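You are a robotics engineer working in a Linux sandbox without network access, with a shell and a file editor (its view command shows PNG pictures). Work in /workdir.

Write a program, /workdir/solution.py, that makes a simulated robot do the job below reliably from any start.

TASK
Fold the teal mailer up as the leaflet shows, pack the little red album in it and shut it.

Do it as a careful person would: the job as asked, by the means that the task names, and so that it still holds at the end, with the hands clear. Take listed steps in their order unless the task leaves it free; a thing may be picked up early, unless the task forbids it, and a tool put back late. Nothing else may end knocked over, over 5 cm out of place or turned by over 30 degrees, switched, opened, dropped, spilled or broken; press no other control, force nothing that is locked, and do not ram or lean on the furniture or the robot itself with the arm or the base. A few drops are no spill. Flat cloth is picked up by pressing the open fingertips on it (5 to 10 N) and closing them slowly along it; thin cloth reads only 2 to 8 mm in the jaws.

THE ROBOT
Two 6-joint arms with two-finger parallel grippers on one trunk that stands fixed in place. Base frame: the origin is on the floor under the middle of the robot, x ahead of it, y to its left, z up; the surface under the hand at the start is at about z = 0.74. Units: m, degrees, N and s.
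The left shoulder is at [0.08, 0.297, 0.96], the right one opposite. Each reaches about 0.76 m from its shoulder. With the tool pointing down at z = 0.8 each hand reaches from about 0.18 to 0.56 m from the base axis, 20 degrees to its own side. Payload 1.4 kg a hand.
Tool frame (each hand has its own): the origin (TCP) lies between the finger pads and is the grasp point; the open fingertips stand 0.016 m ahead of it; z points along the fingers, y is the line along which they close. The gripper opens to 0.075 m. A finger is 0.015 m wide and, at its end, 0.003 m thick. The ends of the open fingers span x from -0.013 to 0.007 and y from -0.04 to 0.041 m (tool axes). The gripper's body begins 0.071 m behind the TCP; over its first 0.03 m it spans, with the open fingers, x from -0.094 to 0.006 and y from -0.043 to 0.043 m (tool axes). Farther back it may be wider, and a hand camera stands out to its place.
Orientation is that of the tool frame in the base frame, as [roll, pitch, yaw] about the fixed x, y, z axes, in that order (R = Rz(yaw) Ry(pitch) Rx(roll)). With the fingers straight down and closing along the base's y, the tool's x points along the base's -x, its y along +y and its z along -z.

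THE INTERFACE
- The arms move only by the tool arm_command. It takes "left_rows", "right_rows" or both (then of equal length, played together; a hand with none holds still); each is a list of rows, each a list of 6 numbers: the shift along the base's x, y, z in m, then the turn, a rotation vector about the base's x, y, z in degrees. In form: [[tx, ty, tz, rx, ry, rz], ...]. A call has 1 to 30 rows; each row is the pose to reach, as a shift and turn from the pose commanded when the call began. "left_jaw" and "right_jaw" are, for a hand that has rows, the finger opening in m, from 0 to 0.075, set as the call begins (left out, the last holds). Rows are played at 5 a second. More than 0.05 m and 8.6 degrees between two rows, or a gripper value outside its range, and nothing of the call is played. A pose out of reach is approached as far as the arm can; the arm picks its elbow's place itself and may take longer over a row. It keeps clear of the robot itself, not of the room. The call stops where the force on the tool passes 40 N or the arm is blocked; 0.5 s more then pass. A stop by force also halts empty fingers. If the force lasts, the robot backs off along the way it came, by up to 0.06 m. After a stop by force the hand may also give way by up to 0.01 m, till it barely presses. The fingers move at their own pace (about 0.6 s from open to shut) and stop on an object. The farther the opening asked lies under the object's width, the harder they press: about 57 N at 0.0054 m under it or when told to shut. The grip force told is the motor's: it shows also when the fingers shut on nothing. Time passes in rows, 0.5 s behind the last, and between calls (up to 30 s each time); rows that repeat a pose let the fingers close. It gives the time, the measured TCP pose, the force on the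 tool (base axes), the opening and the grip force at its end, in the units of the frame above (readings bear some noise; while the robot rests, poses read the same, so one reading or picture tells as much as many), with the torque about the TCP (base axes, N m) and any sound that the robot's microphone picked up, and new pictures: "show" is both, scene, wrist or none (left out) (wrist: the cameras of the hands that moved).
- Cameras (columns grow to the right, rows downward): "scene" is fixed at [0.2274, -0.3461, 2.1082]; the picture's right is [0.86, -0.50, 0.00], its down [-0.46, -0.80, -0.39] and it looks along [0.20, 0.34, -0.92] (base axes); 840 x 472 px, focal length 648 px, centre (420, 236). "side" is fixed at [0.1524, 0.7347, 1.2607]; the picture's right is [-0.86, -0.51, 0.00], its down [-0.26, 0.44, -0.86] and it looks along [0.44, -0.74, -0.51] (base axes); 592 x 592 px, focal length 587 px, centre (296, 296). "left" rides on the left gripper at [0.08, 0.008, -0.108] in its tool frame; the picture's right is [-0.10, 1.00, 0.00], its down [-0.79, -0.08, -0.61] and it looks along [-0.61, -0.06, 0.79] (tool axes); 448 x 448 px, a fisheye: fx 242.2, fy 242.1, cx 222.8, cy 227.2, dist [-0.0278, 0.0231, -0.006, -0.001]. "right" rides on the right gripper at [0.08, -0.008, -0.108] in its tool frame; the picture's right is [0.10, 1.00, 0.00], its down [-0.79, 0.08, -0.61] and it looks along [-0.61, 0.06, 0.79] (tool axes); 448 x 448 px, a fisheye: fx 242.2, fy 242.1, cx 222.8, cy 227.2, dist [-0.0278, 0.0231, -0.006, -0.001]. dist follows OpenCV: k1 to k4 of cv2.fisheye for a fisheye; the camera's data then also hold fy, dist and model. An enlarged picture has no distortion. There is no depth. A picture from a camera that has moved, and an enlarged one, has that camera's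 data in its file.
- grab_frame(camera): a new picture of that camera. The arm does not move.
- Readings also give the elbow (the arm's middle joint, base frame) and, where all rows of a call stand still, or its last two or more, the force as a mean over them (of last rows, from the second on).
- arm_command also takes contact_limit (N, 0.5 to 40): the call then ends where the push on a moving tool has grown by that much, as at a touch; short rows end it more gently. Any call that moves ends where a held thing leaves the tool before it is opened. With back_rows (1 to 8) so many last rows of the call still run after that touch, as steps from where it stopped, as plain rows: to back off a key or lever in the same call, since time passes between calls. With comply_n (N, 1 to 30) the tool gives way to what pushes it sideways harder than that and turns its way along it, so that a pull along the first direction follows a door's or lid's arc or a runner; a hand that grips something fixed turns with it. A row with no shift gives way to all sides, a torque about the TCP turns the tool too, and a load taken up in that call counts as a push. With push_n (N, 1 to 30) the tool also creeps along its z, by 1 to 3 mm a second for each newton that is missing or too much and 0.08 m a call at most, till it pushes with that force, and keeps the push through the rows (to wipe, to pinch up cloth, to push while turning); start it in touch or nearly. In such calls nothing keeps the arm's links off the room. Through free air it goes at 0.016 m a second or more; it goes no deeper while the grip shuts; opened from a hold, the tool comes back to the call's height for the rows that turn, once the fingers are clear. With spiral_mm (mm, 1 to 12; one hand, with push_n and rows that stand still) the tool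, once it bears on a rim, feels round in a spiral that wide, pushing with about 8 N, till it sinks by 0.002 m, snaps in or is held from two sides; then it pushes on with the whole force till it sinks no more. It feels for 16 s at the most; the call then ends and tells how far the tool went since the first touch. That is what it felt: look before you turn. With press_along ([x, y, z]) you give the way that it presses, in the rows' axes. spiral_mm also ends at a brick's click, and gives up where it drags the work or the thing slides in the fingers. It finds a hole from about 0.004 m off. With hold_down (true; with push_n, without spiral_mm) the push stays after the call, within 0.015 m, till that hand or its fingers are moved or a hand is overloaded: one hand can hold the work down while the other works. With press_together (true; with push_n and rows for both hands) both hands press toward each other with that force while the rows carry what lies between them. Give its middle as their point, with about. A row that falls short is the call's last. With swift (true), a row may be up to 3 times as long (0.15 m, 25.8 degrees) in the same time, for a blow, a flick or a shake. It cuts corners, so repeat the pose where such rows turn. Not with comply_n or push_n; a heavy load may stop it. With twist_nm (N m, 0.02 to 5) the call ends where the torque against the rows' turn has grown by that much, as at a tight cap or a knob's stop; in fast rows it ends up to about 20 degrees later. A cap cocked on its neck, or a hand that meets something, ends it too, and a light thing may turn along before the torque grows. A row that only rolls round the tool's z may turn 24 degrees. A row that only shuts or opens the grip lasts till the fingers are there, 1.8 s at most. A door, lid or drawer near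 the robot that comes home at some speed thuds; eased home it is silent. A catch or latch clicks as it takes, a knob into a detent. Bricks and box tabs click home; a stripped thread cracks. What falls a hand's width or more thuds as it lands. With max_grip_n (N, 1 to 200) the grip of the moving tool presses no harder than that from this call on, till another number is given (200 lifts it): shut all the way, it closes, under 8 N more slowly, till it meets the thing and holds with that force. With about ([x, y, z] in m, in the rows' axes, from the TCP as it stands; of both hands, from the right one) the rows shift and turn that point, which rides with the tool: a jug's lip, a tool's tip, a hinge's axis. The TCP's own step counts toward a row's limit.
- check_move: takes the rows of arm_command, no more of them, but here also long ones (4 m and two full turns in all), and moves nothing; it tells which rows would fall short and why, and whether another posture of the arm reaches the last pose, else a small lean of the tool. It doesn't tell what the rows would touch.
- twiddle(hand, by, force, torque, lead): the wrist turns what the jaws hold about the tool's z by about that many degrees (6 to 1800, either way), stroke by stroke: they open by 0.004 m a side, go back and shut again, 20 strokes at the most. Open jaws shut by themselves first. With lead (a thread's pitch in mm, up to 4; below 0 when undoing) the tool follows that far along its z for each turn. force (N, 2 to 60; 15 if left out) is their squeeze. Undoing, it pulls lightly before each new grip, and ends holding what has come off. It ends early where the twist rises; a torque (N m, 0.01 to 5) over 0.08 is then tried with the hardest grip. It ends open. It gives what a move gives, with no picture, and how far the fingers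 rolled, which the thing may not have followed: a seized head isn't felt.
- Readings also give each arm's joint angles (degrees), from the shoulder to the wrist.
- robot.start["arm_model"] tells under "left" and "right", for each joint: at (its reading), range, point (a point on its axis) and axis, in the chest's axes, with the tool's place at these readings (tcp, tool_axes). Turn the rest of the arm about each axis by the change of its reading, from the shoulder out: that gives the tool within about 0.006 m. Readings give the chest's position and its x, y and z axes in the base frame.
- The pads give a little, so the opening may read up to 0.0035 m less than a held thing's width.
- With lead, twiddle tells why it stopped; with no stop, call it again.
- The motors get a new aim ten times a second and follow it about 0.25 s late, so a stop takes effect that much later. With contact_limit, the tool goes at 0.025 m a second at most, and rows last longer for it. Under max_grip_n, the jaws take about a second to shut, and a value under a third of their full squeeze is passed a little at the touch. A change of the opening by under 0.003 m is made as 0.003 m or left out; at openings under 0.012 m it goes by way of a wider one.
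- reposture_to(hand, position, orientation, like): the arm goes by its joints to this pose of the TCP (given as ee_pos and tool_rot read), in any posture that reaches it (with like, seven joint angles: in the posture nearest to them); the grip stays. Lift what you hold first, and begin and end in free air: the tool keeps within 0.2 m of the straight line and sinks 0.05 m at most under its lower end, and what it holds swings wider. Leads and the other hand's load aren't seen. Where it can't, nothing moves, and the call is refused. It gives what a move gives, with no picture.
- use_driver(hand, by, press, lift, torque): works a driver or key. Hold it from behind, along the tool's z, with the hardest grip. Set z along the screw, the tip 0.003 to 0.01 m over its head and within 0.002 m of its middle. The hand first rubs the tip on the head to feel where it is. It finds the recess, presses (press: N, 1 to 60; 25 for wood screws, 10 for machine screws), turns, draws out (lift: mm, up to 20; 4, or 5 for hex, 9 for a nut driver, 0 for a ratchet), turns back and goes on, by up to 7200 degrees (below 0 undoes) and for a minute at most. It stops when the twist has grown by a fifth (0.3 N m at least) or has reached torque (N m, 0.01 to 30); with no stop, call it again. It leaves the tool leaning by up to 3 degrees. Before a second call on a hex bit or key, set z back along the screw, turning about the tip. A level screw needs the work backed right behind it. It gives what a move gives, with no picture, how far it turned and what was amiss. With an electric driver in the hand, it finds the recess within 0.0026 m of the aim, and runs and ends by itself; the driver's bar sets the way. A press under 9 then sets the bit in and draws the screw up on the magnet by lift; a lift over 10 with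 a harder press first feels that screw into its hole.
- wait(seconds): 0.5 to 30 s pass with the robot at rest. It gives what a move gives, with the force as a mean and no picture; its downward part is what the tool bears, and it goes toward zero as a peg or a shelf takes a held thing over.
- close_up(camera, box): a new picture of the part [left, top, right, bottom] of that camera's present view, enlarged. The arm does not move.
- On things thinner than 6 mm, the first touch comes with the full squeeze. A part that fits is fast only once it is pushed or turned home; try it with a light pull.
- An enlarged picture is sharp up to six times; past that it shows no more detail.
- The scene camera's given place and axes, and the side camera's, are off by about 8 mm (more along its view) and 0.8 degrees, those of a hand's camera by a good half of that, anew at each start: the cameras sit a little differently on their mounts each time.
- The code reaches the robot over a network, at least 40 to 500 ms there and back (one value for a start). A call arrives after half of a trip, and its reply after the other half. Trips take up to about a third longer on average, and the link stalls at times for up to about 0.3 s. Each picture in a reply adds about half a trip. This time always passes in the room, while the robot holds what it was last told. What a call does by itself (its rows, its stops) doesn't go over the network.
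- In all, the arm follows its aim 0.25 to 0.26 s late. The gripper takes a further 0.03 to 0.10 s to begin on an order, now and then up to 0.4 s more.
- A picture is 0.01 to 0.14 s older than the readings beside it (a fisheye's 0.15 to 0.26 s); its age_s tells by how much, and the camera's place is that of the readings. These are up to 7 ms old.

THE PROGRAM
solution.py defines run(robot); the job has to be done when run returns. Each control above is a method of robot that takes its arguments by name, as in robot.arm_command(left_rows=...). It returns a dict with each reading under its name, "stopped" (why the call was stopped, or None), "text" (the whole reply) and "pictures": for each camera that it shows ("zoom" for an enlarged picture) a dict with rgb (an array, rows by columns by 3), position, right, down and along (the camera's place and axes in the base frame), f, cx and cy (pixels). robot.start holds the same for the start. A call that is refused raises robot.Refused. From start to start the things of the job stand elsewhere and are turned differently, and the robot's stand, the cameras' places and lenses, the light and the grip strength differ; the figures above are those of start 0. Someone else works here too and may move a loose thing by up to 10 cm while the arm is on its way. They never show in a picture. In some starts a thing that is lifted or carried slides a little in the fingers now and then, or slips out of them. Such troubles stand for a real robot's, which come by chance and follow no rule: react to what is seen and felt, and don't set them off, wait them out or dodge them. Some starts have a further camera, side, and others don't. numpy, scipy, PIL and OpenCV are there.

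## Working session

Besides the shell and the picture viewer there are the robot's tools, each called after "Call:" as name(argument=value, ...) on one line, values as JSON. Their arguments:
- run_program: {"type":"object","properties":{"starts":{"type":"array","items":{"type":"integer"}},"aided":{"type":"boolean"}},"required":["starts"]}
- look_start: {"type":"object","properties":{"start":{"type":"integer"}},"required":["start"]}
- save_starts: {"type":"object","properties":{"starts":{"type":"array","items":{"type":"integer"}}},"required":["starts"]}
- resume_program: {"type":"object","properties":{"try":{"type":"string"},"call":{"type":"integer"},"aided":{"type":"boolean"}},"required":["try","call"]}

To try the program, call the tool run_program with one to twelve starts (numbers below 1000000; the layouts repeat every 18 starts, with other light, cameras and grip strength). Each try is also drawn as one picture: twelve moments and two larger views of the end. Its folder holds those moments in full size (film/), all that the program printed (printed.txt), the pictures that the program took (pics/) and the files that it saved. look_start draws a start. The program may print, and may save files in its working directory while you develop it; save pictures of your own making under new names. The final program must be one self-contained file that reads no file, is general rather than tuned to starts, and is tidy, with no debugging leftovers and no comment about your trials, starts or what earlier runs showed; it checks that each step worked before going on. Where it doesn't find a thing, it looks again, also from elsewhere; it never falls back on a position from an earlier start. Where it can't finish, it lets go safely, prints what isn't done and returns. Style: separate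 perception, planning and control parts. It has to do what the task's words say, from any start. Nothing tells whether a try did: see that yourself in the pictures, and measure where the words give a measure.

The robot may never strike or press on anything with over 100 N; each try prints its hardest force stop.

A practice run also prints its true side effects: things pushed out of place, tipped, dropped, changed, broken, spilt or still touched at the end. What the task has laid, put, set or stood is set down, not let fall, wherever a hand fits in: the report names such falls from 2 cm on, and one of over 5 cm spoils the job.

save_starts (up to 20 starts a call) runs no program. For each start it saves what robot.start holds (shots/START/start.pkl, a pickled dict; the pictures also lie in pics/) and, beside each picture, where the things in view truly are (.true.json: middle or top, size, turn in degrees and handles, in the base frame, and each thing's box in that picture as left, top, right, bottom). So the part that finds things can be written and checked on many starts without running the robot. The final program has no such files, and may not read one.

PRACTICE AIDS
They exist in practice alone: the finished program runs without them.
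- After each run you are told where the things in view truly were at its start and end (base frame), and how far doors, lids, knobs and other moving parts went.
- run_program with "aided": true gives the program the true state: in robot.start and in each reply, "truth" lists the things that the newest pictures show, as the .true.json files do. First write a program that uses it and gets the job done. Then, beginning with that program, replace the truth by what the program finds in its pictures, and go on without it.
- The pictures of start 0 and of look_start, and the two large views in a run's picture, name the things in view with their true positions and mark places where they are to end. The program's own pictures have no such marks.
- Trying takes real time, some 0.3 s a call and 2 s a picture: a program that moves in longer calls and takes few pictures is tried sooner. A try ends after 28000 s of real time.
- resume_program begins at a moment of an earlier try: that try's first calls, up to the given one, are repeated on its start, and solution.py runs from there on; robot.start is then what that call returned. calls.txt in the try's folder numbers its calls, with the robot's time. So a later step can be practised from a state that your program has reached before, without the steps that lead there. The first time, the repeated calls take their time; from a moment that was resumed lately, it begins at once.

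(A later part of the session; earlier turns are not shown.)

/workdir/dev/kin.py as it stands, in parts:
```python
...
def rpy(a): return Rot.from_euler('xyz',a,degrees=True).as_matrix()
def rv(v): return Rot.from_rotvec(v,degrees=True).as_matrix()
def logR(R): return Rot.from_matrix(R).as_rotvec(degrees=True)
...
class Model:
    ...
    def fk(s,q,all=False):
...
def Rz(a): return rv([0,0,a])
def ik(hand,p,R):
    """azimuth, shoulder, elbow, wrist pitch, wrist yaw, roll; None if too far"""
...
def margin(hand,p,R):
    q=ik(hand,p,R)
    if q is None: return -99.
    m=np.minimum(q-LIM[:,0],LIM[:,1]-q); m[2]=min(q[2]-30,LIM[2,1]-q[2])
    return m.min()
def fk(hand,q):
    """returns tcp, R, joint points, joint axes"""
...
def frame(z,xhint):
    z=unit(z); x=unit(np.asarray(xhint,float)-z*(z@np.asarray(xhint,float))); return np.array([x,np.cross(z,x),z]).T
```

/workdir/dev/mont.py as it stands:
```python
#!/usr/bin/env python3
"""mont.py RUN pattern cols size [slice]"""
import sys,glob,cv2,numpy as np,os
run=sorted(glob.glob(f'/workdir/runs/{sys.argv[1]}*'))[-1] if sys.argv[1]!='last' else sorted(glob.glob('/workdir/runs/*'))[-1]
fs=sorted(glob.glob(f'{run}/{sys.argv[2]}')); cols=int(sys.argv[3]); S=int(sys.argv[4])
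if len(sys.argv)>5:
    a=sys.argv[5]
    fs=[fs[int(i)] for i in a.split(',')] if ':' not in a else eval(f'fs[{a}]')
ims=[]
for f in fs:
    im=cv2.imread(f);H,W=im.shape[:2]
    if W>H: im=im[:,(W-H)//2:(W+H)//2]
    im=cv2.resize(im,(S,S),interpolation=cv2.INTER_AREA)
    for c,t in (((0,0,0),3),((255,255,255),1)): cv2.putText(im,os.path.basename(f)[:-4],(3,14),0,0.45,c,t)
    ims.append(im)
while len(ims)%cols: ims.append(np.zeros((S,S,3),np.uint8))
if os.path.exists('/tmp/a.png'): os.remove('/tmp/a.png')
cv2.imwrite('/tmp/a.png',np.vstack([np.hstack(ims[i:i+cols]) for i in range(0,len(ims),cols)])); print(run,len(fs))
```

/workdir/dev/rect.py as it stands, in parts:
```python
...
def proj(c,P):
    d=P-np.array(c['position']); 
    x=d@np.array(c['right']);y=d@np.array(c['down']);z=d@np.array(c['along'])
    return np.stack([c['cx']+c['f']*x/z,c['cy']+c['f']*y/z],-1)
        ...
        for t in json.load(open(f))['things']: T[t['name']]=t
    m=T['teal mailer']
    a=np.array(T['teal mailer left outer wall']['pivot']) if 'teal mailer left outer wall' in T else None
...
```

```bash
cd /workdir/dev; cat > lib.py <<'EOF'
import numpy as np, pickle
from kin import *
np.set_printoptions(precision=4,suppress=True,linewidth=200)
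HANDS=('left','right')
PLAY=np.array([0.25,1.3,0.85,0.55,0.42,0.45])
TIP=np.array([-0.002,0,0.0155])
LOG=open('notes.txt','a')
def note(*a): print(*a,file=LOG,flush=True)
def tool(lean,toward,xdir):
    """fingers down, leaning by `lean` deg so that they point toward azimuth `toward`; tool x along azimuth xdir before leaning"""
    d=Rz(toward)[:,0]; return rv(np.cross(d,[0,0,1.])*lean)@frame([0,0,-1],Rz(xdir)[:,0])
class Bot:
    def __init__(s,robot,state=None):
        s.robot=robot; s.r=robot.start; s.truth={}; s.log=[]; s.n=0
        s.cams=dict(robot.start.get('pictures',{}))
        s.cmd={h:s.pose(h) for h in HANDS}; s.des=dict(s.cmd)
        s.take(s.r)
        if state:
            L=[e for e in pickle.load(open(f'/workdir/runs/{state[0]}/log.pkl','rb')) if e['n']<=state[1]]
            s.log=L; s.n=state[1]; e=L[-1]; s.cmd=dict(e['cmd']); s.des=dict(e['des']); s.truth=dict(e['truth'])
            s.r=[x for x in L if 'left_ee_pos' in x['r']][-1]['r']
            s.cams=pickle.load(open(f"/workdir/shots/{state[0].split('start')[1].split('_')[0]}/start.pkl",'rb'))['pictures']
    def take(s,r):
        if 'left_ee_pos' in r: s.r=r
        for t in r.get('truth',[]) or []:
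            s.truth[t['name'].replace('teal mailer ','')]=dict(t,n=s.n)
        return r
    def call(s,name,**k):
        s.n+=1
        r=s.take(getattr(s.robot,name)(**k))
        if r.get('stopped') and name=='arm_command':
            for h in HANDS:
                if h+'_rows' in k: s.cmd[h]=s.pose(h); s.des[h]=s.pose(h)
        s.log.append(dict(n=s.n,name=name,cmd=dict(s.cmd),des=dict(s.des),truth=dict(s.truth),r={a:b for a,b in r.items() if a not in('pictures','truth')}))
        pickle.dump(s.log,open('log.pkl','wb'))
        return r
    def pose(s,h): return np.array(s.r[h+'_ee_pos']),rpy(s.r[h+'_tool_rot'])
    def force(s,h): return np.array(s.r[h+'_contact_force'])
    def mailer(s):
        T=s.truth; m=T['teal mailer']; s.c=np.array([*m['centre'][:2],0.74]); s.yaw=m['yaw']; s.M=Rz(s.yaw)
    def P(s,x,y,z,R=None,tip=TIP):
        """pose with the fingertip at mailer coordinates (mm), R in mailer axes"""
        R=s.M@R; return s.c+s.M@np.array([x,y,z])/1000-R@tip,R
    def loc(s,h,tip=TIP):
        p,R=s.pose(h); return s.M.T@(p+R@tip-s.c)*1000
    def say(s,tag,h):
        p,R=s.pose(h); e=s.M.T@(p-s.des[h][0])*1000
        note(f"[{s.n}] {tag} {h[0]} tip={s.loc(h).round(1)} err={e.round(1)} F={(s.M.T@s.force(h)).round(1)} w={s.r[h+'_grip_width']}",s.r['stopped'] or '')
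    def go(s,left=None,right=None,step=0.025,turn=6,hold=0,jaw={},**k):
        paths={h:(w if isinstance(w,list) else [w]) for h,w in (('left',left),('right',right)) if w is not None}
        n=max(len(w) for w in paths.values()); rows={h:[] for h in paths}; cur={h:s.des[h] for h in paths}
        for i in range(n):
            tg={h:w[min(i,len(w)-1)] for h,w in paths.items()}
            m=max(1,int(np.ceil(max(max(np.linalg.norm(tg[h][0]-cur[h][0])/step,np.linalg.norm(logR(tg[h][1]@cur[h][1].T))/turn) for h in paths)-1e-6)))
            for h in paths:
                v=logR(tg[h][1]@cur[h][1].T)
                rows[h]+=[(cur[h][0]+(tg[h][0]-cur[h][0])*j/m,rv(v*j/m)@cur[h][1]) for j in range(1,m+1)]
            cur=tg
        cmds={}
        for h in paths:
            rows[h]+=[rows[h][-1]]*hold
            q0=ik(h,*s.des[h]); cmds[h]=[]; sg=np.zeros(6); last=s.cmd[h]
            for p,R in rows[h]:
                q=ik(h,p,R)
                if margin(h,p,R)<0: note('   !! reach',h,p,q)
                if q is None or q0 is None: c=(p,R)
                else:
                    d=q-q0; sg=np.where(np.abs(d)>0.02,np.sign(d),sg)
                    c=fk(h,q+PLAY*sg)[:2]
                dp=c[0]-last[0]; dv=logR(c[1]@last[1].T)
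                c=(last[0]+dp*min(1,0.049/(np.linalg.norm(dp)+1e-9)),rv(dv*min(1,8.4/(np.linalg.norm(dv)+1e-9)))@last[1])
                cmds[h].append(c); last=c; q0=q
        N=len(next(iter(rows.values()))); show=k.pop('show',None)
        for a in range(0,N,30):
            kw=dict(k)
            for h in paths:
                p0,R0=s.cmd[h]; kw[h+'_rows']=[[float(x) for x in np.r_[p-p0,logR(R@R0.T)]] for p,R in cmds[h][a:a+30]]
                if h in jaw: kw[h+'_jaw']=jaw[h]
                s.cmd[h]=cmds[h][a:a+30][-1]; s.des[h]=rows[h][a:a+30][-1]
            if show and a+30>=N: kw['show']=show
            r=s.call('arm_command',**kw)
            extra=[l for l in r['text'].split('\n') if not any(l.startswith(x) for x in ('time','left_','right_','chest','left joints allow','right joints allow'))]
            if extra: note('   !',s.n,extra)
            if r['stopped']: break
        return r
    def zoom(s,cam,P,half):
        c=s.cams[cam]; P=s.c+s.M@np.array(P)/1000; half/=1000
        d=P-c['position']; z=d@c['along']; u=c['cx']+c['f']*(d@c['right'])/z; v=c['cy']+c['f']*(d@c['down'])/z
        w=c['f']*half/z; H,W=c['rgb'].shape[:2]
        return s.call('close_up',camera=cam,box=[int(max(0,u-w)),int(max(0,v-w)),int(min(W,u+w)),int(min(H,v+w))])
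    def angles(s,since=None):
        m=s.truth['teal mailer']; since=s.n if since is None else since
        ab=lambda k:''.join(w[0] for w in k.split())
        note('      ang',{ab(k):round(v['now']) for k,v in s.truth.items() if 'now' in v and v['n']>=since and abs(v['now'])>0.6}, (s.M.T@(m['centre']-s.c)*1000).round(),round(m['yaw']-s.yaw),m['tilt'])
    def look(s,P=(0,30,20),half=170,cams=('side','scene')):
        n=s.n+1
        for c in cams: s.zoom(c,P,half)
        s.angles(n)
EOF
cd ..; cat > solution.py <<'EOF'
import sys; sys.path.insert(0,'/workdir/dev')
from lib import *
def run(robot):
    b=Bot(robot); b.mailer()
    RL=tool(30,-20,-110+0); RR=tool(8,90,0)
    RL=tool(35,-20,180+20)
    for h,p in (('left',b.P(-40,25,3,RL)),('right',b.P(45,-125,3,RR))): note(h,ik(h,*p))
    b.go(left=b.P(-40,25,60,RL),right=b.P(45,-122,50,RR),jaw=dict(left=0,right=0)); b.say('a','left'); b.say('a','right')
    b.go(left=b.P(-40,25,-15,RL),right=b.P(45,-122,-5,RR),step=0.01); b.say('a','left'); b.say('a','right')
    b.look((20,-60,20),110)
    b.go(right=b.P(45,-100,-3,RR),step=0.005); b.say('push','right')
    b.look((20,-60,20),110)
    def arc(a,r): return b.P(45,-59-r*np.cos(np.radians(a)),1.5+r*np.sin(np.radians(a)),RR)
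    b.go(right=[arc(a,42) for a in (5,10,15,20,25,30)],step=0.005); b.say('lift','right')
    b.look((20,-60,20),110)
    b.go(right=[arc(a,40) for a in (40,50,60)],step=0.005); b.say('lift','right')
    b.look((20,-60,20),110)
EOF
```

```text
(no output)
```

Call:
run_program(starts=[12], aided=true)

```text
start 12: the program ran to its end; ended at 14 s after 13 calls; force stops 0; side effects: swap box is still touched; picture: runs/004_start12/film.png
truly, at the start (base frame, m): teal mailer middle [0.403, -0.002, 0.741], turned -78.0 degrees; little red album middle [0.63, -0.173, 0.751], turned -137.0 degrees; teal mailer inside top [0.407, -0.001, 0.743], turned -78.0 degrees; teal mailer left front ear middle [0.298, 0.094, 0.741], turned to -0.0 degrees (shut 90.0, open 0.0); teal mailer left wall top middle [0.373, 0.145, 0.741], turned to 0.0 degrees (shut 90.0, open 0.0); teal mailer left outer wall middle [0.379, 0.115, 0.741], turned to -0.0 degrees (shut 90.0, open 0.0); teal mailer left inner wall middle [0.367, 0.173, 0.741], turned to 0.0 degrees (shut 90.0, open 0.0); teal mailer right front ear middle [0.344, -0.133, 0.741], turned to -0.0 degrees (shut 90.0, open 0.0); teal mailer front wall middle [0.32, -0.019, 0.741], turned to 0.0 degrees (shut 90.0, open 0.0); teal mailer left back ear middle [0.463, 0.128, 0.741], turned to 0.0 degrees (shut 90.0, open 0.0); teal mailer right outer wall middle [0.428, -0.12, 0.741], turned to -0.0 degrees (shut 90.0, open 0.0); teal mailer right wall top middle [0.434, -0.149, 0.741], turned to 0.0 degrees (shut 90.0, open 0.0); teal mailer right inner wall middle [0.439, -0.178, 0.741], turned to 0.0 degrees (shut 90.0, open 0.0); teal mailer back wall middle [0.487, 0.015, 0.741], turned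 to -0.0 degrees (shut 90.0, open 0.0); teal mailer right back ear middle [0.509, -0.099, 0.741], turned to 0.0 degrees (shut 90.0, open 0.0); teal mailer left lid wing middle [0.55, 0.131, 0.741], turned to 0.0 degrees (shut 90.0, open 0.0)
truly, at the end (base frame, m): teal mailer middle [0.404, -0.003, 0.741], turned -78.0 degrees; little red album middle [0.63, -0.173, 0.751], turned -137.0 degrees; teal mailer inside top [0.408, -0.002, 0.743], turned -78.0 degrees; teal mailer front wall middle [0.321, -0.02, 0.742], turned to 0.2 degrees (shut 90.0, open 0.0); teal mailer left outer wall middle [0.379, 0.115, 0.742], turned to 0.0 degrees (shut 90.0, open 0.0); teal mailer right front ear middle [0.346, -0.133, 0.742], turned to -0.0 degrees (shut 90.0, open 0.0); teal mailer back wall middle [0.488, 0.015, 0.742], turned to 0.0 degrees (shut 90.0, open 0.0); teal mailer left back ear middle [0.463, 0.128, 0.742], turned to 0.0 degrees (shut 90.0, open 0.0); teal mailer left wall top middle [0.373, 0.144, 0.742], turned to -0.0 degrees (shut 90.0, open 0.0); teal mailer right outer wall middle [0.429, -0.12, 0.742], turned to 0.0 degrees (shut 90.0, open 0.0); teal mailer left front ear middle [0.298, 0.093, 0.742], turned to 0.0 degrees (shut 90.0, open 0.0); teal mailer left inner wall middle [0.367, 0.173, 0.742], turned to -0.0 degrees (shut 90.0, open 0.0); teal mailer right wall top middle [0.435, -0.149, 0.742], turned to -0.0 degrees (shut 90.0, open 0.0); teal mailer left lid wing middle [0.55, 0.132, 0.742], turned to 0.0 degrees (shut 90.0, open 0.0); teal mailer lid middle [0.57, 0.032, 0.742], turned to -0.0 degrees (shut 90.0, open 0.0); teal mailer right inner wall middle [0.441, -0.178, 0.742], turned to -0.0 degrees (shut 90.0, open 0.0)
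truly, parts that move: teal mailer left front ear turns from 90 (shut) to 0 (open) degrees: -0 at the start, -0 to -0 on the way, 0 at the end; teal mailer left wall top turns from 90 (shut) to 0 (open) degrees: 0 at the start, 0 to 0 on the way, -0 at the end; teal mailer left outer wall turns from 90 (shut) to 0 (open) degrees: -0 at the start, -0 to -0 on the way, 0 at the end; teal mailer left inner wall turns from 90 (shut) to 0 (open) degrees: 0 at the start, 0 to 0 on the way, -0 at the end; teal mailer right front ear turns from 90 (shut) to 0 (open) degrees: -0 at the start, -0 to -0 on the way, -0 at the end; teal mailer front wall turns from 90 (shut) to 0 (open) degrees: 0 at the start, 0 to 0.2 on the way, 0.2 at the end; teal mailer left back ear turns from 90 (shut) to 0 (open) degrees: 0 at the start, 0 to 0 on the way, 0 at the end; teal mailer right outer wall turns from 90 (shut) to 0 (open) degrees: -0 at the start, -0 to -0 on the way, 0 at the end
```

```bash
cd /workdir; cat $(ls -d runs/* | tail -1)/notes.txt; dev/mont.py last 'pics/*zoom.png' 4 400 0,2,4,6,1,3,5,7
```

```text
left [-24.9216  49.1567  91.0293  28.2946 -33.2808  29.6249]
right [ 53.3034  30.8582 121.787   21.328   -5.2707 -48.9742]
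[1] a l tip=[-42.6  24.3  58. ] err=[-2.5 -0.8 -1.8] F=[-1.5 -2.3 -0.3] w=0.0 
[1] a r tip=[  48.9 -128.1   46.8] err=[ 3.8 -5.8 -3.1] F=[-0.5  0.9  0.6] w=0.0 
[2] a l tip=[-42.2  20.7   7.1] err=[-2.4 -4.  21.9] F=[-4.5 -0.7 11.7] w=0.0 
[2] a r tip=[  48.4 -126.3    2.4] err=[ 3.2 -4.1  7.5] F=[ 1.6 -3.  10.1] w=0.0 
      ang {} [0. 0. 1.] 0 0
[5] push r tip=[  50.3 -124.3    2.1] err=[  4.8 -23.    5.3] F=[-0.7 -6.2  9.7] w=0.0 
      ang {} [0. 0. 1.] 0 0
[8] lift r tip=[ 43.1 -96.5  21.4] err=[-1.8 -1.  -1.1] F=[-0.7  0.5 -2.1] w=0.0 
      ang {} [1. 1. 1.] 0 0
[11] lift r tip=[ 42.9 -80.1  34.8] err=[-2.  -1.  -1.4] F=[ 2.4 -2.1 -0.1] w=0.0 
      ang {} [1. 1. 1.] 0 0
/workdir/runs/004_start12 8
```

View /tmp/a.png

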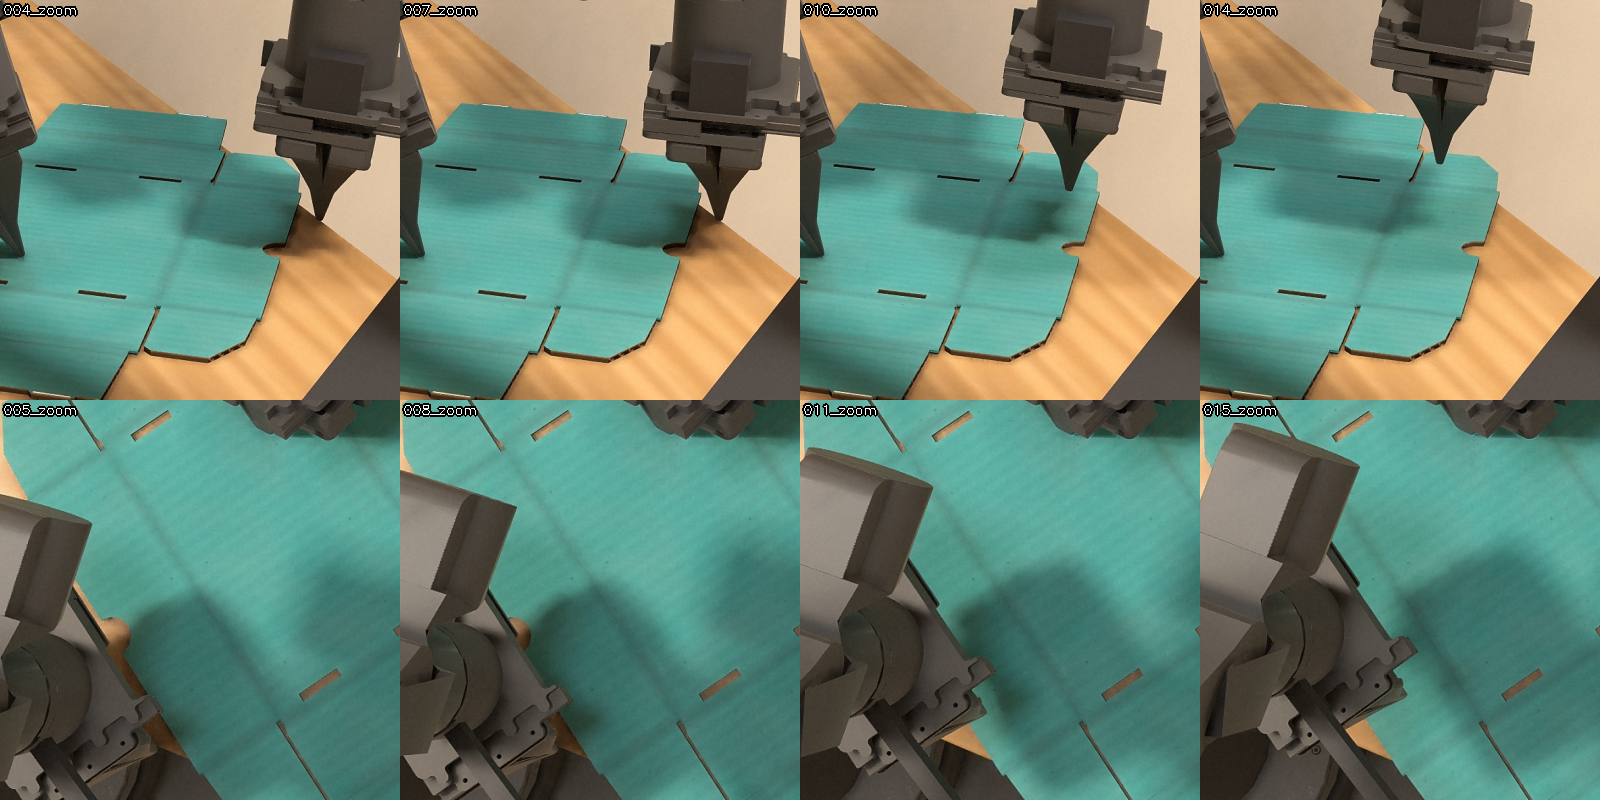

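```bash
cd /workdir/dev; cat >> lib.py <<'EOF'
    def repost(s,h,p,R):
        s.cmd[h]=(p,R); s.des[h]=(p,R)
        return s.call('reposture_to',hand=h,position=[float(x) for x in p],orientation=[float(x) for x in Rot.from_matrix(R).as_euler('xyz',degrees=True)])
EOF
cd ..; cat > solution.py <<'EOF'
import sys; sys.path.insert(0,'/workdir/dev')
from lib import *
def run(robot):
    b=Bot(robot); b.mailer()
    RR=tool(8,90,0); RL=tool(35,-20,180+20)
    for h in HANDS:
        p,R=b.pose(h); b.repost(h,p+[0,0,0.01],R); b.say('rep',h)
    b.go(left=b.P(-40,25,60,RL),right=b.P(45,-120,50,RR),jaw=dict(left=0,right=0)); b.say('a','left'); b.say('a','right')
    b.go(left=b.P(-40,25,-15,RL),right=b.P(45,-120,8,RR),step=0.01); b.say('a','left'); b.say('a','right')
    for z in (6,4,2,0):
        b.go(right=b.P(45,-120,z,RR),step=0.005); b.say(f'z{z}','right')
    for y in (-116,-112,-108,-104,-100):
        b.go(right=b.P(45,y,1.5,RR),step=0.004); b.say(f'y{y}','right')
    b.look((20,-90,20),60,('side',))
    def arc(a,r): return b.P(45,-59-r*np.cos(np.radians(a)),1.5+r*np.sin(np.radians(a)),RR)
    for A in ((5,10),(15,20),(25,30),(40,50,60)):
        b.go(right=[arc(a,42) for a in A],step=0.005); b.say('lift','right')
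        b.look((20,-90,20),60,('side',))
EOF
```

```text
(no output)
```

Call:
run_program(starts=[12], aided=true)

```text
start 12: the program ran to its end; ended at 23 s after 22 calls; force stops 0; side effects: swap box is still touched; picture: runs/005_start12/film.png
truly, at the start (base frame, m): teal mailer middle [0.403, -0.002, 0.741], turned -78.0 degrees; little red album middle [0.63, -0.173, 0.751], turned -137.0 degrees; teal mailer inside top [0.407, -0.001, 0.743], turned -78.0 degrees; teal mailer left front ear middle [0.298, 0.094, 0.741], turned to -0.0 degrees (shut 90.0, open 0.0); teal mailer left wall top middle [0.373, 0.145, 0.741], turned to 0.0 degrees (shut 90.0, open 0.0); teal mailer left outer wall middle [0.379, 0.115, 0.741], turned to -0.0 degrees (shut 90.0, open 0.0); teal mailer left inner wall middle [0.367, 0.173, 0.741], turned to 0.0 degrees (shut 90.0, open 0.0); teal mailer right front ear middle [0.344, -0.133, 0.741], turned to -0.0 degrees (shut 90.0, open 0.0); teal mailer front wall middle [0.32, -0.019, 0.741], turned to 0.0 degrees (shut 90.0, open 0.0); teal mailer left back ear middle [0.463, 0.128, 0.741], turned to 0.0 degrees (shut 90.0, open 0.0); teal mailer right outer wall middle [0.428, -0.12, 0.741], turned to -0.0 degrees (shut 90.0, open 0.0); teal mailer right wall top middle [0.434, -0.149, 0.741], turned to 0.0 degrees (shut 90.0, open 0.0); teal mailer right inner wall middle [0.439, -0.178, 0.741], turned to 0.0 degrees (shut 90.0, open 0.0); teal mailer back wall middle [0.487, 0.015, 0.741], turned to -0.0 degrees (shut 90.0, open 0.0); teal mailer right back ear middle [0.509, -0.099, 0.741], turned to 0.0 degrees (shut 90.0, open 0.0); teal mailer left lid wing middle [0.55, 0.131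, 0.741], turned to 0.0 degrees (shut 90.0, open 0.0)
truly, at the end (base frame, m): teal mailer middle [0.404, -0.003, 0.741], turned -78.0 degrees; little red album middle [0.63, -0.173, 0.751], turned -137.0 degrees; teal mailer inside top [0.408, -0.002, 0.743], turned -78.0 degrees; teal mailer left outer wall middle [0.379, 0.115, 0.741], turned to 0.0 degrees (shut 90.0, open 0.0); teal mailer front wall middle [0.32, -0.02, 0.742], turned to 0.3 degrees (shut 90.0, open 0.0); teal mailer right front ear middle [0.345, -0.134, 0.742], turned to -0.0 degrees (shut 90.0, open 0.0); teal mailer back wall middle [0.488, 0.015, 0.741], turned to 0.0 degrees (shut 90.0, open 0.0); teal mailer left back ear middle [0.463, 0.128, 0.742], turned to 0.0 degrees (shut 90.0, open 0.0); teal mailer left wall top middle [0.373, 0.144, 0.742], turned to -0.0 degrees (shut 90.0, open 0.0); teal mailer right outer wall middle [0.429, -0.12, 0.742], turned to 0.0 degrees (shut 90.0, open 0.0); teal mailer left front ear middle [0.298, 0.093, 0.742], turned to 0.0 degrees (shut 90.0, open 0.0); teal mailer left inner wall middle [0.367, 0.173, 0.742], turned to -0.0 degrees (shut 90.0, open 0.0); teal mailer right wall top middle [0.435, -0.15, 0.742], turned to 0.0 degrees (shut 90.0, open 0.0); teal mailer left lid wing middle [0.55, 0.131, 0.742], turned to 0.0 degrees (shut 90.0, open 0.0); teal mailer lid middle [0.57, 0.032, 0.742], turned to -0.0 degrees (shut 90.0, open 0.0); teal mailer right inner wall middle [0.441, -0.178, 0.742], turned to 0.0 degrees (shut 90.0, open 0.0)
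truly, parts that move: teal mailer left front ear turns from 90 (shut) to 0 (open) degrees: -0 at the start, -0 to -0 on the way, 0 at the end; teal mailer left wall top turns from 90 (shut) to 0 (open) degrees: 0 at the start, 0 to 0 on the way, -0 at the end; teal mailer left outer wall turns from 90 (shut) to 0 (open) degrees: -0 at the start, -0 to -0 on the way, 0 at the end; teal mailer left inner wall turns from 90 (shut) to 0 (open) degrees: 0 at the start, 0 to 0 on the way, -0 at the end; teal mailer right front ear turns from 90 (shut) to 0 (open) degrees: -0 at the start, -0 to -0 on the way, -0 at the end; teal mailer front wall turns from 90 (shut) to 0 (open) degrees: 0 at the start, 0 to 0.3 on the way, 0.3 at the end; teal mailer left back ear turns from 90 (shut) to 0 (open) degrees: 0 at the start, 0 to 0 on the way, 0 at the end; teal mailer right outer wall turns from 90 (shut) to 0 (open) degrees: -0 at the start, -0 to -0 on the way, 0 at the end
```

```bash
cd /workdir; cat $(ls -d runs/* | tail -1)/notes.txt; dev/mont.py last 'pics/*zoom.png' 5 300
```

```text
[1] rep l tip=[-138.4  -64.3  201.2] err=[ 0.2 -0.1 -4.3] F=[-1.9 -0.8 -1.4] w=0.075 
[2] rep r tip=[ 107.  -121.7  223. ] err=[ 0.1 -0.7 -3.8] F=[ 0.1 -0.6 -1.4] w=0.075 
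[3] a l tip=[-43.3  25.   57.4] err=[-3.1 -0.1 -2.4] F=[-1.1 -2.6  0.5] w=0.0 
[3] a r tip=[  49.3 -127.4   46.3] err=[ 4.1 -7.1 -3.6] F=[ 0.2 -0.6  1. ] w=0.0 
[4] a l tip=[-42.6  20.6   6.8] err=[-2.8 -4.1 21.6] F=[-3.7  0.7 12.4] w=0.0 
[4] a r tip=[  46.7 -123.1    5.6] err=[ 1.6 -3.  -2.3] F=[ 0.8 -0.3  1.6] w=0.0 
[5] z6 r tip=[  46.8 -123.1    4. ] err=[ 1.7 -3.  -1.9] F=[-0.8  0.5  1.4] w=0.0 
[6] z4 r tip=[  46.4 -122.9    3. ] err=[ 1.4 -2.8 -0.9] F=[-0.3 -0.8  3.9] w=0.0 
[7] z2 r tip=[  46.4 -123.     2.9] err=[ 1.3 -2.9  1. ] F=[-0.8 -1.4  6.1] w=0.0 
[8] z0 r tip=[  46.4 -123.     2.7] err=[ 1.3 -2.9  2.8] F=[ 0.7 -0.5  6.7] w=0.0 
[9] y-116 r tip=[  47.4 -121.8    2.8] err=[ 2.2 -5.5  1.4] F=[ 0.8 -3.2  4.6] w=0.0 
[10] y-112 r tip=[  47.5 -121.6    2.8] err=[ 2.2 -9.2  1.4] F=[ 0.3 -3.5  4.8] w=0.0 
[11] y-108 r tip=[  48.2 -121.2    2.7] err=[  2.9 -12.5   1.4] F=[ 0.3 -3.1  4.5] w=0.0 
[12] y-104 r tip=[  48.5 -121.     2.6] err=[  3.2 -16.    1.3] F=[ 0.4 -6.   5.9] w=0.0 
[13] y-100 r tip=[  48.4 -120.8    2.3] err=[  3.2 -19.7   1. ] F=[-0.3 -5.7  6.6] w=0.0 
      ang {} [0. 0. 1.] 0 0
[15] lift r tip=[  48.8 -111.7    6. ] err=[  3.7 -10.7  -2.7] F=[ 0.2 -1.5 -1.9] w=0.0 
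      ang {} [1. 1. 1.] 0 0
[17] lift r tip=[  44.2 -101.4   15.4] err=[-0.8 -2.7 -0.4] F=[-0.  -0.5 -2. ] w=0.0 
      ang {} [1. 1. 1.] 0 0
[19] lift r tip=[ 42.5 -95.6  21. ] err=[-2.3 -0.2 -1.5] F=[ 1.4 -0.8 -1.2] w=0.0 
      ang {} [1. 1. 1.] 0 0
[21] lift r tip=[ 42.2 -82.   37.1] err=[-2.7 -1.9 -0.8] F=[ 1.2 -2.1  0.4] w=0.0 
      ang {} [1. 1. 1.] 0 0
/workdir/runs/005_start12 5
```

View /tmp/a.png

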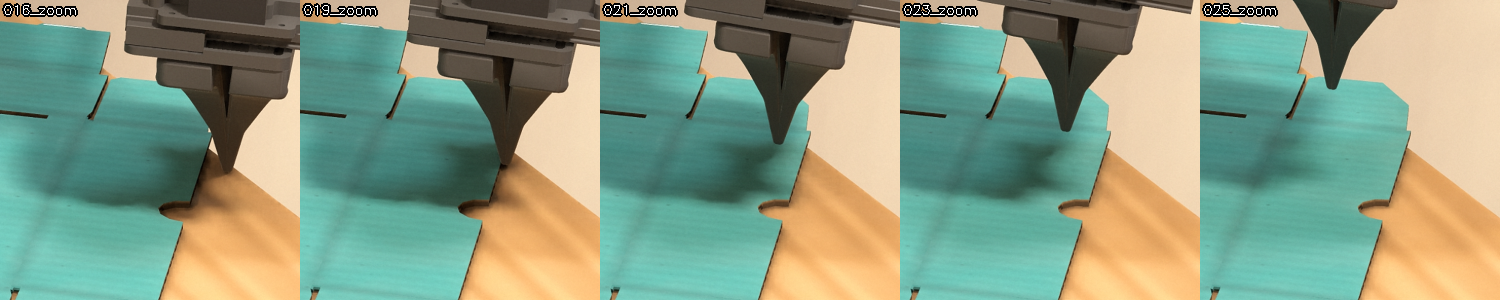

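```bash
cd /workdir; cat > solution.py <<'EOF'
import sys; sys.path.insert(0,'/workdir/dev')
from lib import *
def run(robot):
    b=Bot(robot,('005_start12',13)); b.mailer()
    RR=tool(8,90,0); RL=tool(35,-20,180+20)
    for y,z in ((-99,2.5),(-98,3.5),(-97,4),(-96,4.5),(-95,5)):
        b.go(right=b.P(45,y,z,RR),step=0.004); b.say(f'y{y} z{z}','right')
    b.look((20,-90,20),60,('side',))
    def arc(a,r): return b.P(45,-59-r*np.cos(np.radians(a)),5+r*np.sin(np.radians(a)),RR)
    for A in ((5,10),(15,20),(25,30),(40,50,60)):
        b.go(right=[arc(a,37) for a in A],step=0.005); b.say('lift','right')
        b.look((20,-90,20),60,('side',))
EOF
```

```text
(no output)
```

Call:
resume_program(try="005_start12", call=13, aided=true)

```text
start 12: the program ran to its end; ended at 28 s after 14 calls; force stops 0; side effects: swap box is still touched; picture: runs/006_start12/film.png
truly, at the start (base frame, m): teal mailer middle [0.403, -0.002, 0.741], turned -78.0 degrees; little red album middle [0.63, -0.173, 0.751], turned -137.0 degrees; teal mailer inside top [0.407, -0.001, 0.743], turned -78.0 degrees; teal mailer left front ear middle [0.298, 0.094, 0.741], turned to -0.0 degrees (shut 90.0, open 0.0); teal mailer left wall top middle [0.373, 0.145, 0.741], turned to 0.0 degrees (shut 90.0, open 0.0); teal mailer left outer wall middle [0.379, 0.115, 0.741], turned to -0.0 degrees (shut 90.0, open 0.0); teal mailer left inner wall middle [0.367, 0.173, 0.741], turned to 0.0 degrees (shut 90.0, open 0.0); teal mailer right front ear middle [0.344, -0.133, 0.741], turned to -0.0 degrees (shut 90.0, open 0.0); teal mailer front wall middle [0.32, -0.019, 0.741], turned to 0.0 degrees (shut 90.0, open 0.0); teal mailer left back ear middle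 [0.463, 0.128, 0.741], turned to 0.0 degrees (shut 90.0, open 0.0); teal mailer right outer wall middle [0.428, -0.12, 0.741], turned to -0.0 degrees (shut 90.0, open 0.0); teal mailer right wall top middle [0.434, -0.149, 0.741], turned to 0.0 degrees (shut 90.0, open 0.0); teal mailer right inner wall middle [0.439, -0.178, 0.741], turned to 0.0 degrees (shut 90.0, open 0.0); teal mailer back wall middle [0.487, 0.015, 0.741], turned to -0.0 degrees (shut 90.0, open 0.0); teal mailer right back ear middle [0.509, -0.099, 0.741], turned to 0.0 degrees (shut 90.0, open 0.0); teal mailer left lid wing middle [0.55, 0.131, 0.741], turned to 0.0 degrees (shut 90.0, open 0.0)
truly, at the end (base frame, m): teal mailer middle [0.406, -0.004, 0.741], turned -77.0 degrees; little red album middle [0.63, -0.173, 0.751], turned -137.0 degrees; teal mailer inside top [0.409, -0.003, 0.743], turned -77.0 degrees; teal mailer front wall middle [0.322, -0.022, 0.742], turned to 1.2 degrees (shut 90.0, open 0.0); teal mailer left outer wall middle [0.379, 0.113, 0.742], turned to 0.0 degrees (shut 90.0, open 0.0); teal mailer right front ear middle [0.349, -0.135, 0.742], turned to 0.0 degrees (shut 90.0, open 0.0); teal mailer back wall middle [0.489, 0.015, 0.741], turned to 0.0 degrees (shut 90.0, open 0.0); teal mailer left back ear middle [0.462, 0.128, 0.742], turned to 0.0 degrees (shut 90.0, open 0.0); teal mailer left wall top middle [0.373, 0.143, 0.742], turned to -0.0 degrees (shut 90.0, open 0.0); teal mailer right outer wall middle [0.432, -0.121, 0.742], turned to 0.0 degrees (shut 90.0, open 0.0); teal mailer left front ear middle [0.298, 0.091, 0.742], turned to 0.0 degrees (shut 90.0, open 0.0); teal mailer left inner wall middle [0.366, 0.171, 0.742], turned to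 -0.0 degrees (shut 90.0, open 0.0); teal mailer right wall top middle [0.438, -0.15, 0.742], turned to -0.0 degrees (shut 90.0, open 0.0); teal mailer left lid wing middle [0.55, 0.133, 0.742], turned to 0.0 degrees (shut 90.0, open 0.0); teal mailer lid middle [0.571, 0.034, 0.742], turned to -0.0 degrees (shut 90.0, open 0.0); teal mailer right inner wall middle [0.445, -0.178, 0.742], turned to -0.0 degrees (shut 90.0, open 0.0)
truly, parts that move: teal mailer left front ear turns from 90 (shut) to 0 (open) degrees: -0 at the start, -0 to -0 on the way, 0 at the end; teal mailer left wall top turns from 90 (shut) to 0 (open) degrees: 0 at the start, 0 to 0 on the way, -0 at the end; teal mailer left outer wall turns from 90 (shut) to 0 (open) degrees: -0 at the start, -0 to -0 on the way, 0 at the end; teal mailer left inner wall turns from 90 (shut) to 0 (open) degrees: 0 at the start, 0 to 0 on the way, -0 at the end; teal mailer right front ear turns from 90 (shut) to 0 (open) degrees: -0 at the start, -0 to -0 on the way, 0 at the end; teal mailer front wall turns from 90 (shut) to 0 (open) degrees: 0 at the start, 0 to 1.2 on the way, 1.2 at the end; teal mailer left back ear turns from 90 (shut) to 0 (open) degrees: 0 at the start, 0 to 0 on the way, 0 at the end; teal mailer right outer wall turns from 90 (shut) to 0 (open) degrees: -0 at the start, -0 to -0 on the way, 0 at the end
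```

```bash
cd /workdir; cat $(ls -d runs/* | tail -1)/notes.txt; dev/mont.py last 'pics/*zoom.png' 5 300
```

```text
[14] y-99 z2.5 r tip=[  48.8 -112.     3.8] err=[  3.7 -12.3   1.4] F=[ 0.2 -1.7 -0.5] w=0.0 
[15] y-98 z3.5 r tip=[  49.1 -111.8    3.9] err=[  4.  -13.1   0.5] F=[ 1.  -2.6 -1.2] w=0.0 
[16] y-97 z4 r tip=[  49.6 -111.8    3. ] err=[  4.4 -14.   -0.8] F=[ 1.9 -4.7  4.3] w=0.0 
[17] y-96 z4.5 r tip=[  49.7 -111.7    2.9] err=[  4.5 -14.9  -1.4] F=[ 1.7 -5.2  3.7] w=0.0 
[18] y-95 z5 r tip=[  49.7 -111.8    2.9] err=[  4.5 -15.9  -1.9] F=[ 0.9 -5.1  3.4] w=0.0 
      ang {} [1. 1. 1.] 0 0
[20] lift r tip=[  50.8 -109.6    5.7] err=[  5.6 -13.4  -5.6] F=[ 1.1 -1.5 -1.4] w=0.0 
      ang {'fw': 1} [1. 2. 1.] 1 0
[22] lift r tip=[ 46.4 -99.2  15.2] err=[ 1.5 -5.1 -2.4] F=[ 0.   0.2 -1. ] w=0.0 
      ang {'fw': 1} [3. 3. 1.] 1 0
[24] lift r tip=[ 43.2 -92.   21.5] err=[-1.6 -0.8 -2. ] F=[-1.   0.3 -1.3] w=0.0 
      ang {'fw': 1} [3. 3. 1.] 1 0
[26] lift r tip=[ 44.4 -79.4  33.7] err=[-0.4 -1.8 -3.4] F=[ 0.9 -2.1  0.7] w=0.0 
      ang {'fw': 1} [3. 3. 1.] 1 0
/workdir/runs/006_start12 5
```

View /tmp/a.png

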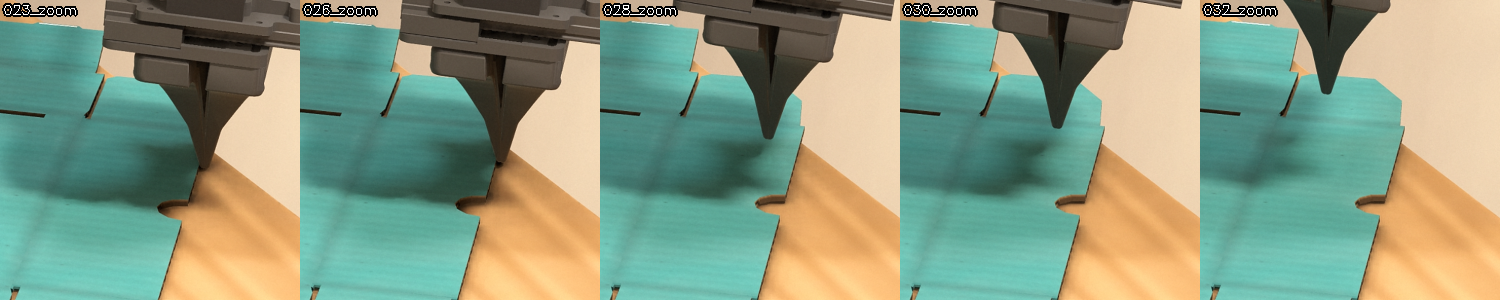

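```bash
cd /workdir; cat > solution.py <<'EOF'
import sys; sys.path.insert(0,'/workdir/dev')
from lib import *
def run(robot):
    b=Bot(robot); b.mailer()
    RL=tool(35,-20,180+20)
    for h in HANDS:
        p,R=b.pose(h); b.repost(h,p+[0,0,0.01],R)
    b.go(left=b.P(-20,0,60,RL),right=b.P(215,0,60,tool(20,180,90)),jaw=dict(left=0,right=0.04))
    b.go(left=b.P(-20,0,-25,RL),step=0.01); b.say('hold','left')
    tip=np.array([-0.002,0.02,0.016])
    for lean in (55,40,25):
        RR=tool(lean,180,90)
        P=lambda x,z:b.P(x,0,z,RR,tip)
        say=lambda t:note(f'[{b.n}]',lean,t,b.loc('right',tip).round(1),(b.M.T@b.force('right')).round(1))
        note(ik('right',*P(215,0)))
        b.go(right=P(215,30)); say('above')
        b.go(right=P(215,-5),step=0.01); say('down')
        z0=b.loc('right',tip)[2]
        b.go(right=P(205,z0-2),step=0.004); say('slide')
        b.go(right=P(195,z0-2),step=0.004); say('slide')
        b.go(right=P(185,z0-2),step=0.004); say('slide')
        b.look((190,0,10),50,('side',))
        b.go(right=[P(184,z0+8)],step=0.004); say('lift')
        b.look((190,0,10),50,('side',))
        b.go(right=[P(182,z0+18)],step=0.004); say('lift')
        b.look((190,0,10),50,('side',))
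        b.go(right=[P(175,z0+30)],step=0.004); say('lift')
        b.look((190,0,10),50,('side',))
        b.go(right=P(225,z0+30)); b.look((190,0,10),50,('side',))
EOF
```

```text
(no output)
```

Call:
run_program(starts=[12], aided=true)

```text
start 12: the program ran to its end; ended at 55 s after 46 calls; force stops 0; side effects: swap box is still touched; picture: runs/007_start12/film.png
truly, at the start (base frame, m): teal mailer middle [0.403, -0.002, 0.741], turned -78.0 degrees; little red album middle [0.63, -0.173, 0.751], turned -137.0 degrees; teal mailer inside top [0.407, -0.001, 0.743], turned -78.0 degrees; teal mailer left front ear middle [0.298, 0.094, 0.741], turned to -0.0 degrees (shut 90.0, open 0.0); teal mailer left wall top middle [0.373, 0.145, 0.741], turned to 0.0 degrees (shut 90.0, open 0.0); teal mailer left outer wall middle [0.379, 0.115, 0.741], turned to -0.0 degrees (shut 90.0, open 0.0); teal mailer left inner wall middle [0.367, 0.173, 0.741], turned to 0.0 degrees (shut 90.0, open 0.0); teal mailer right front ear middle [0.344, -0.133, 0.741], turned to -0.0 degrees (shut 90.0, open 0.0); teal mailer front wall middle [0.32, -0.019, 0.741], turned to 0.0 degrees (shut 90.0, open 0.0); teal mailer left back ear middle [0.463, 0.128, 0.741], turned to 0.0 degrees (shut 90.0, open 0.0); teal mailer right outer wall middle [0.428, -0.12, 0.741], turned to -0.0 degrees (shut 90.0, open 0.0); teal mailer right wall top middle [0.434, -0.149, 0.741], turned to 0.0 degrees (shut 90.0, open 0.0); teal mailer right inner wall middle [0.439, -0.178, 0.741], turned to 0.0 degrees (shut 90.0, open 0.0); teal mailer back wall middle [0.487, 0.015, 0.741], turned to -0.0 degrees (shut 90.0, open 0.0); teal mailer right back ear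 middle [0.509, -0.099, 0.741], turned to 0.0 degrees (shut 90.0, open 0.0); teal mailer left lid wing middle [0.55, 0.131, 0.741], turned to 0.0 degrees (shut 90.0, open 0.0)
truly, at the end (base frame, m): teal mailer middle [0.403, -0.002, 0.741], turned -78.0 degrees; little red album middle [0.63, -0.173, 0.751], turned -137.0 degrees; teal mailer inside top [0.407, -0.002, 0.743], turned -78.0 degrees; teal mailer left outer wall middle [0.379, 0.115, 0.741], turned to 0.0 degrees (shut 90.0, open 0.0); teal mailer left front ear middle [0.298, 0.094, 0.742], turned to 0.0 degrees (shut 90.0, open 0.0); teal mailer left wall top middle [0.373, 0.144, 0.742], turned to -0.0 degrees (shut 90.0, open 0.0); teal mailer front wall middle [0.32, -0.02, 0.742], turned to 0.0 degrees (shut 90.0, open 0.0); teal mailer left inner wall middle [0.367, 0.173, 0.742], turned to -0.0 degrees (shut 90.0, open 0.0); teal mailer left back ear middle [0.462, 0.128, 0.741], turned to 0.0 degrees (shut 90.0, open 0.0); teal mailer back wall middle [0.487, 0.015, 0.741], turned to -0.0 degrees (shut 90.0, open 0.0); teal mailer right inner wall middle [0.44, -0.178, 0.741], turned to 0.0 degrees (shut 90.0, open 0.0); teal mailer right wall top middle [0.434, -0.149, 0.741], turned to 0.0 degrees (shut 90.0, open 0.0); teal mailer right outer wall middle [0.428, -0.12, 0.741], turned to -0.0 degrees (shut 90.0, open 0.0); teal mailer right front ear middle [0.344, -0.133, 0.742], turned to -0.0 degrees (shut 90.0, open 0.0); teal mailer left lid wing middle [0.55, 0.131, 0.741], turned to 0.0 degrees (shut 90.0, open 0.0); teal mailer right back ear middle [0.509, -0.099, 0.741], turned to -0.0 degrees (shut 90.0, open 0.0)
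truly, parts that move: teal mailer left front ear turns from 90 (shut) to 0 (open) degrees: -0 at the start, -0 to -0 on the way, 0 at the end; teal mailer left wall top turns from 90 (shut) to 0 (open) degrees: 0 at the start, 0 to 0 on the way, -0 at the end; teal mailer left outer wall turns from 90 (shut) to 0 (open) degrees: -0 at the start, -0 to -0 on the way, 0 at the end; teal mailer left inner wall turns from 90 (shut) to 0 (open) degrees: 0 at the start, 0 to 0 on the way, -0 at the end; teal mailer right front ear turns from 90 (shut) to 0 (open) degrees: -0 at the start, -0 to -0 on the way, -0 at the end; teal mailer front wall turns from 90 (shut) to 0 (open) degrees: 0 at the start, 0 to 0 on the way, 0 at the end; teal mailer left back ear turns from 90 (shut) to 0 (open) degrees: 0 at the start, 0 to 0 on the way, 0 at the end; teal mailer right outer wall turns from 90 (shut) to 0 (open) degrees: -0 at the start, -0 to -0 on the way, -0 at the end
```

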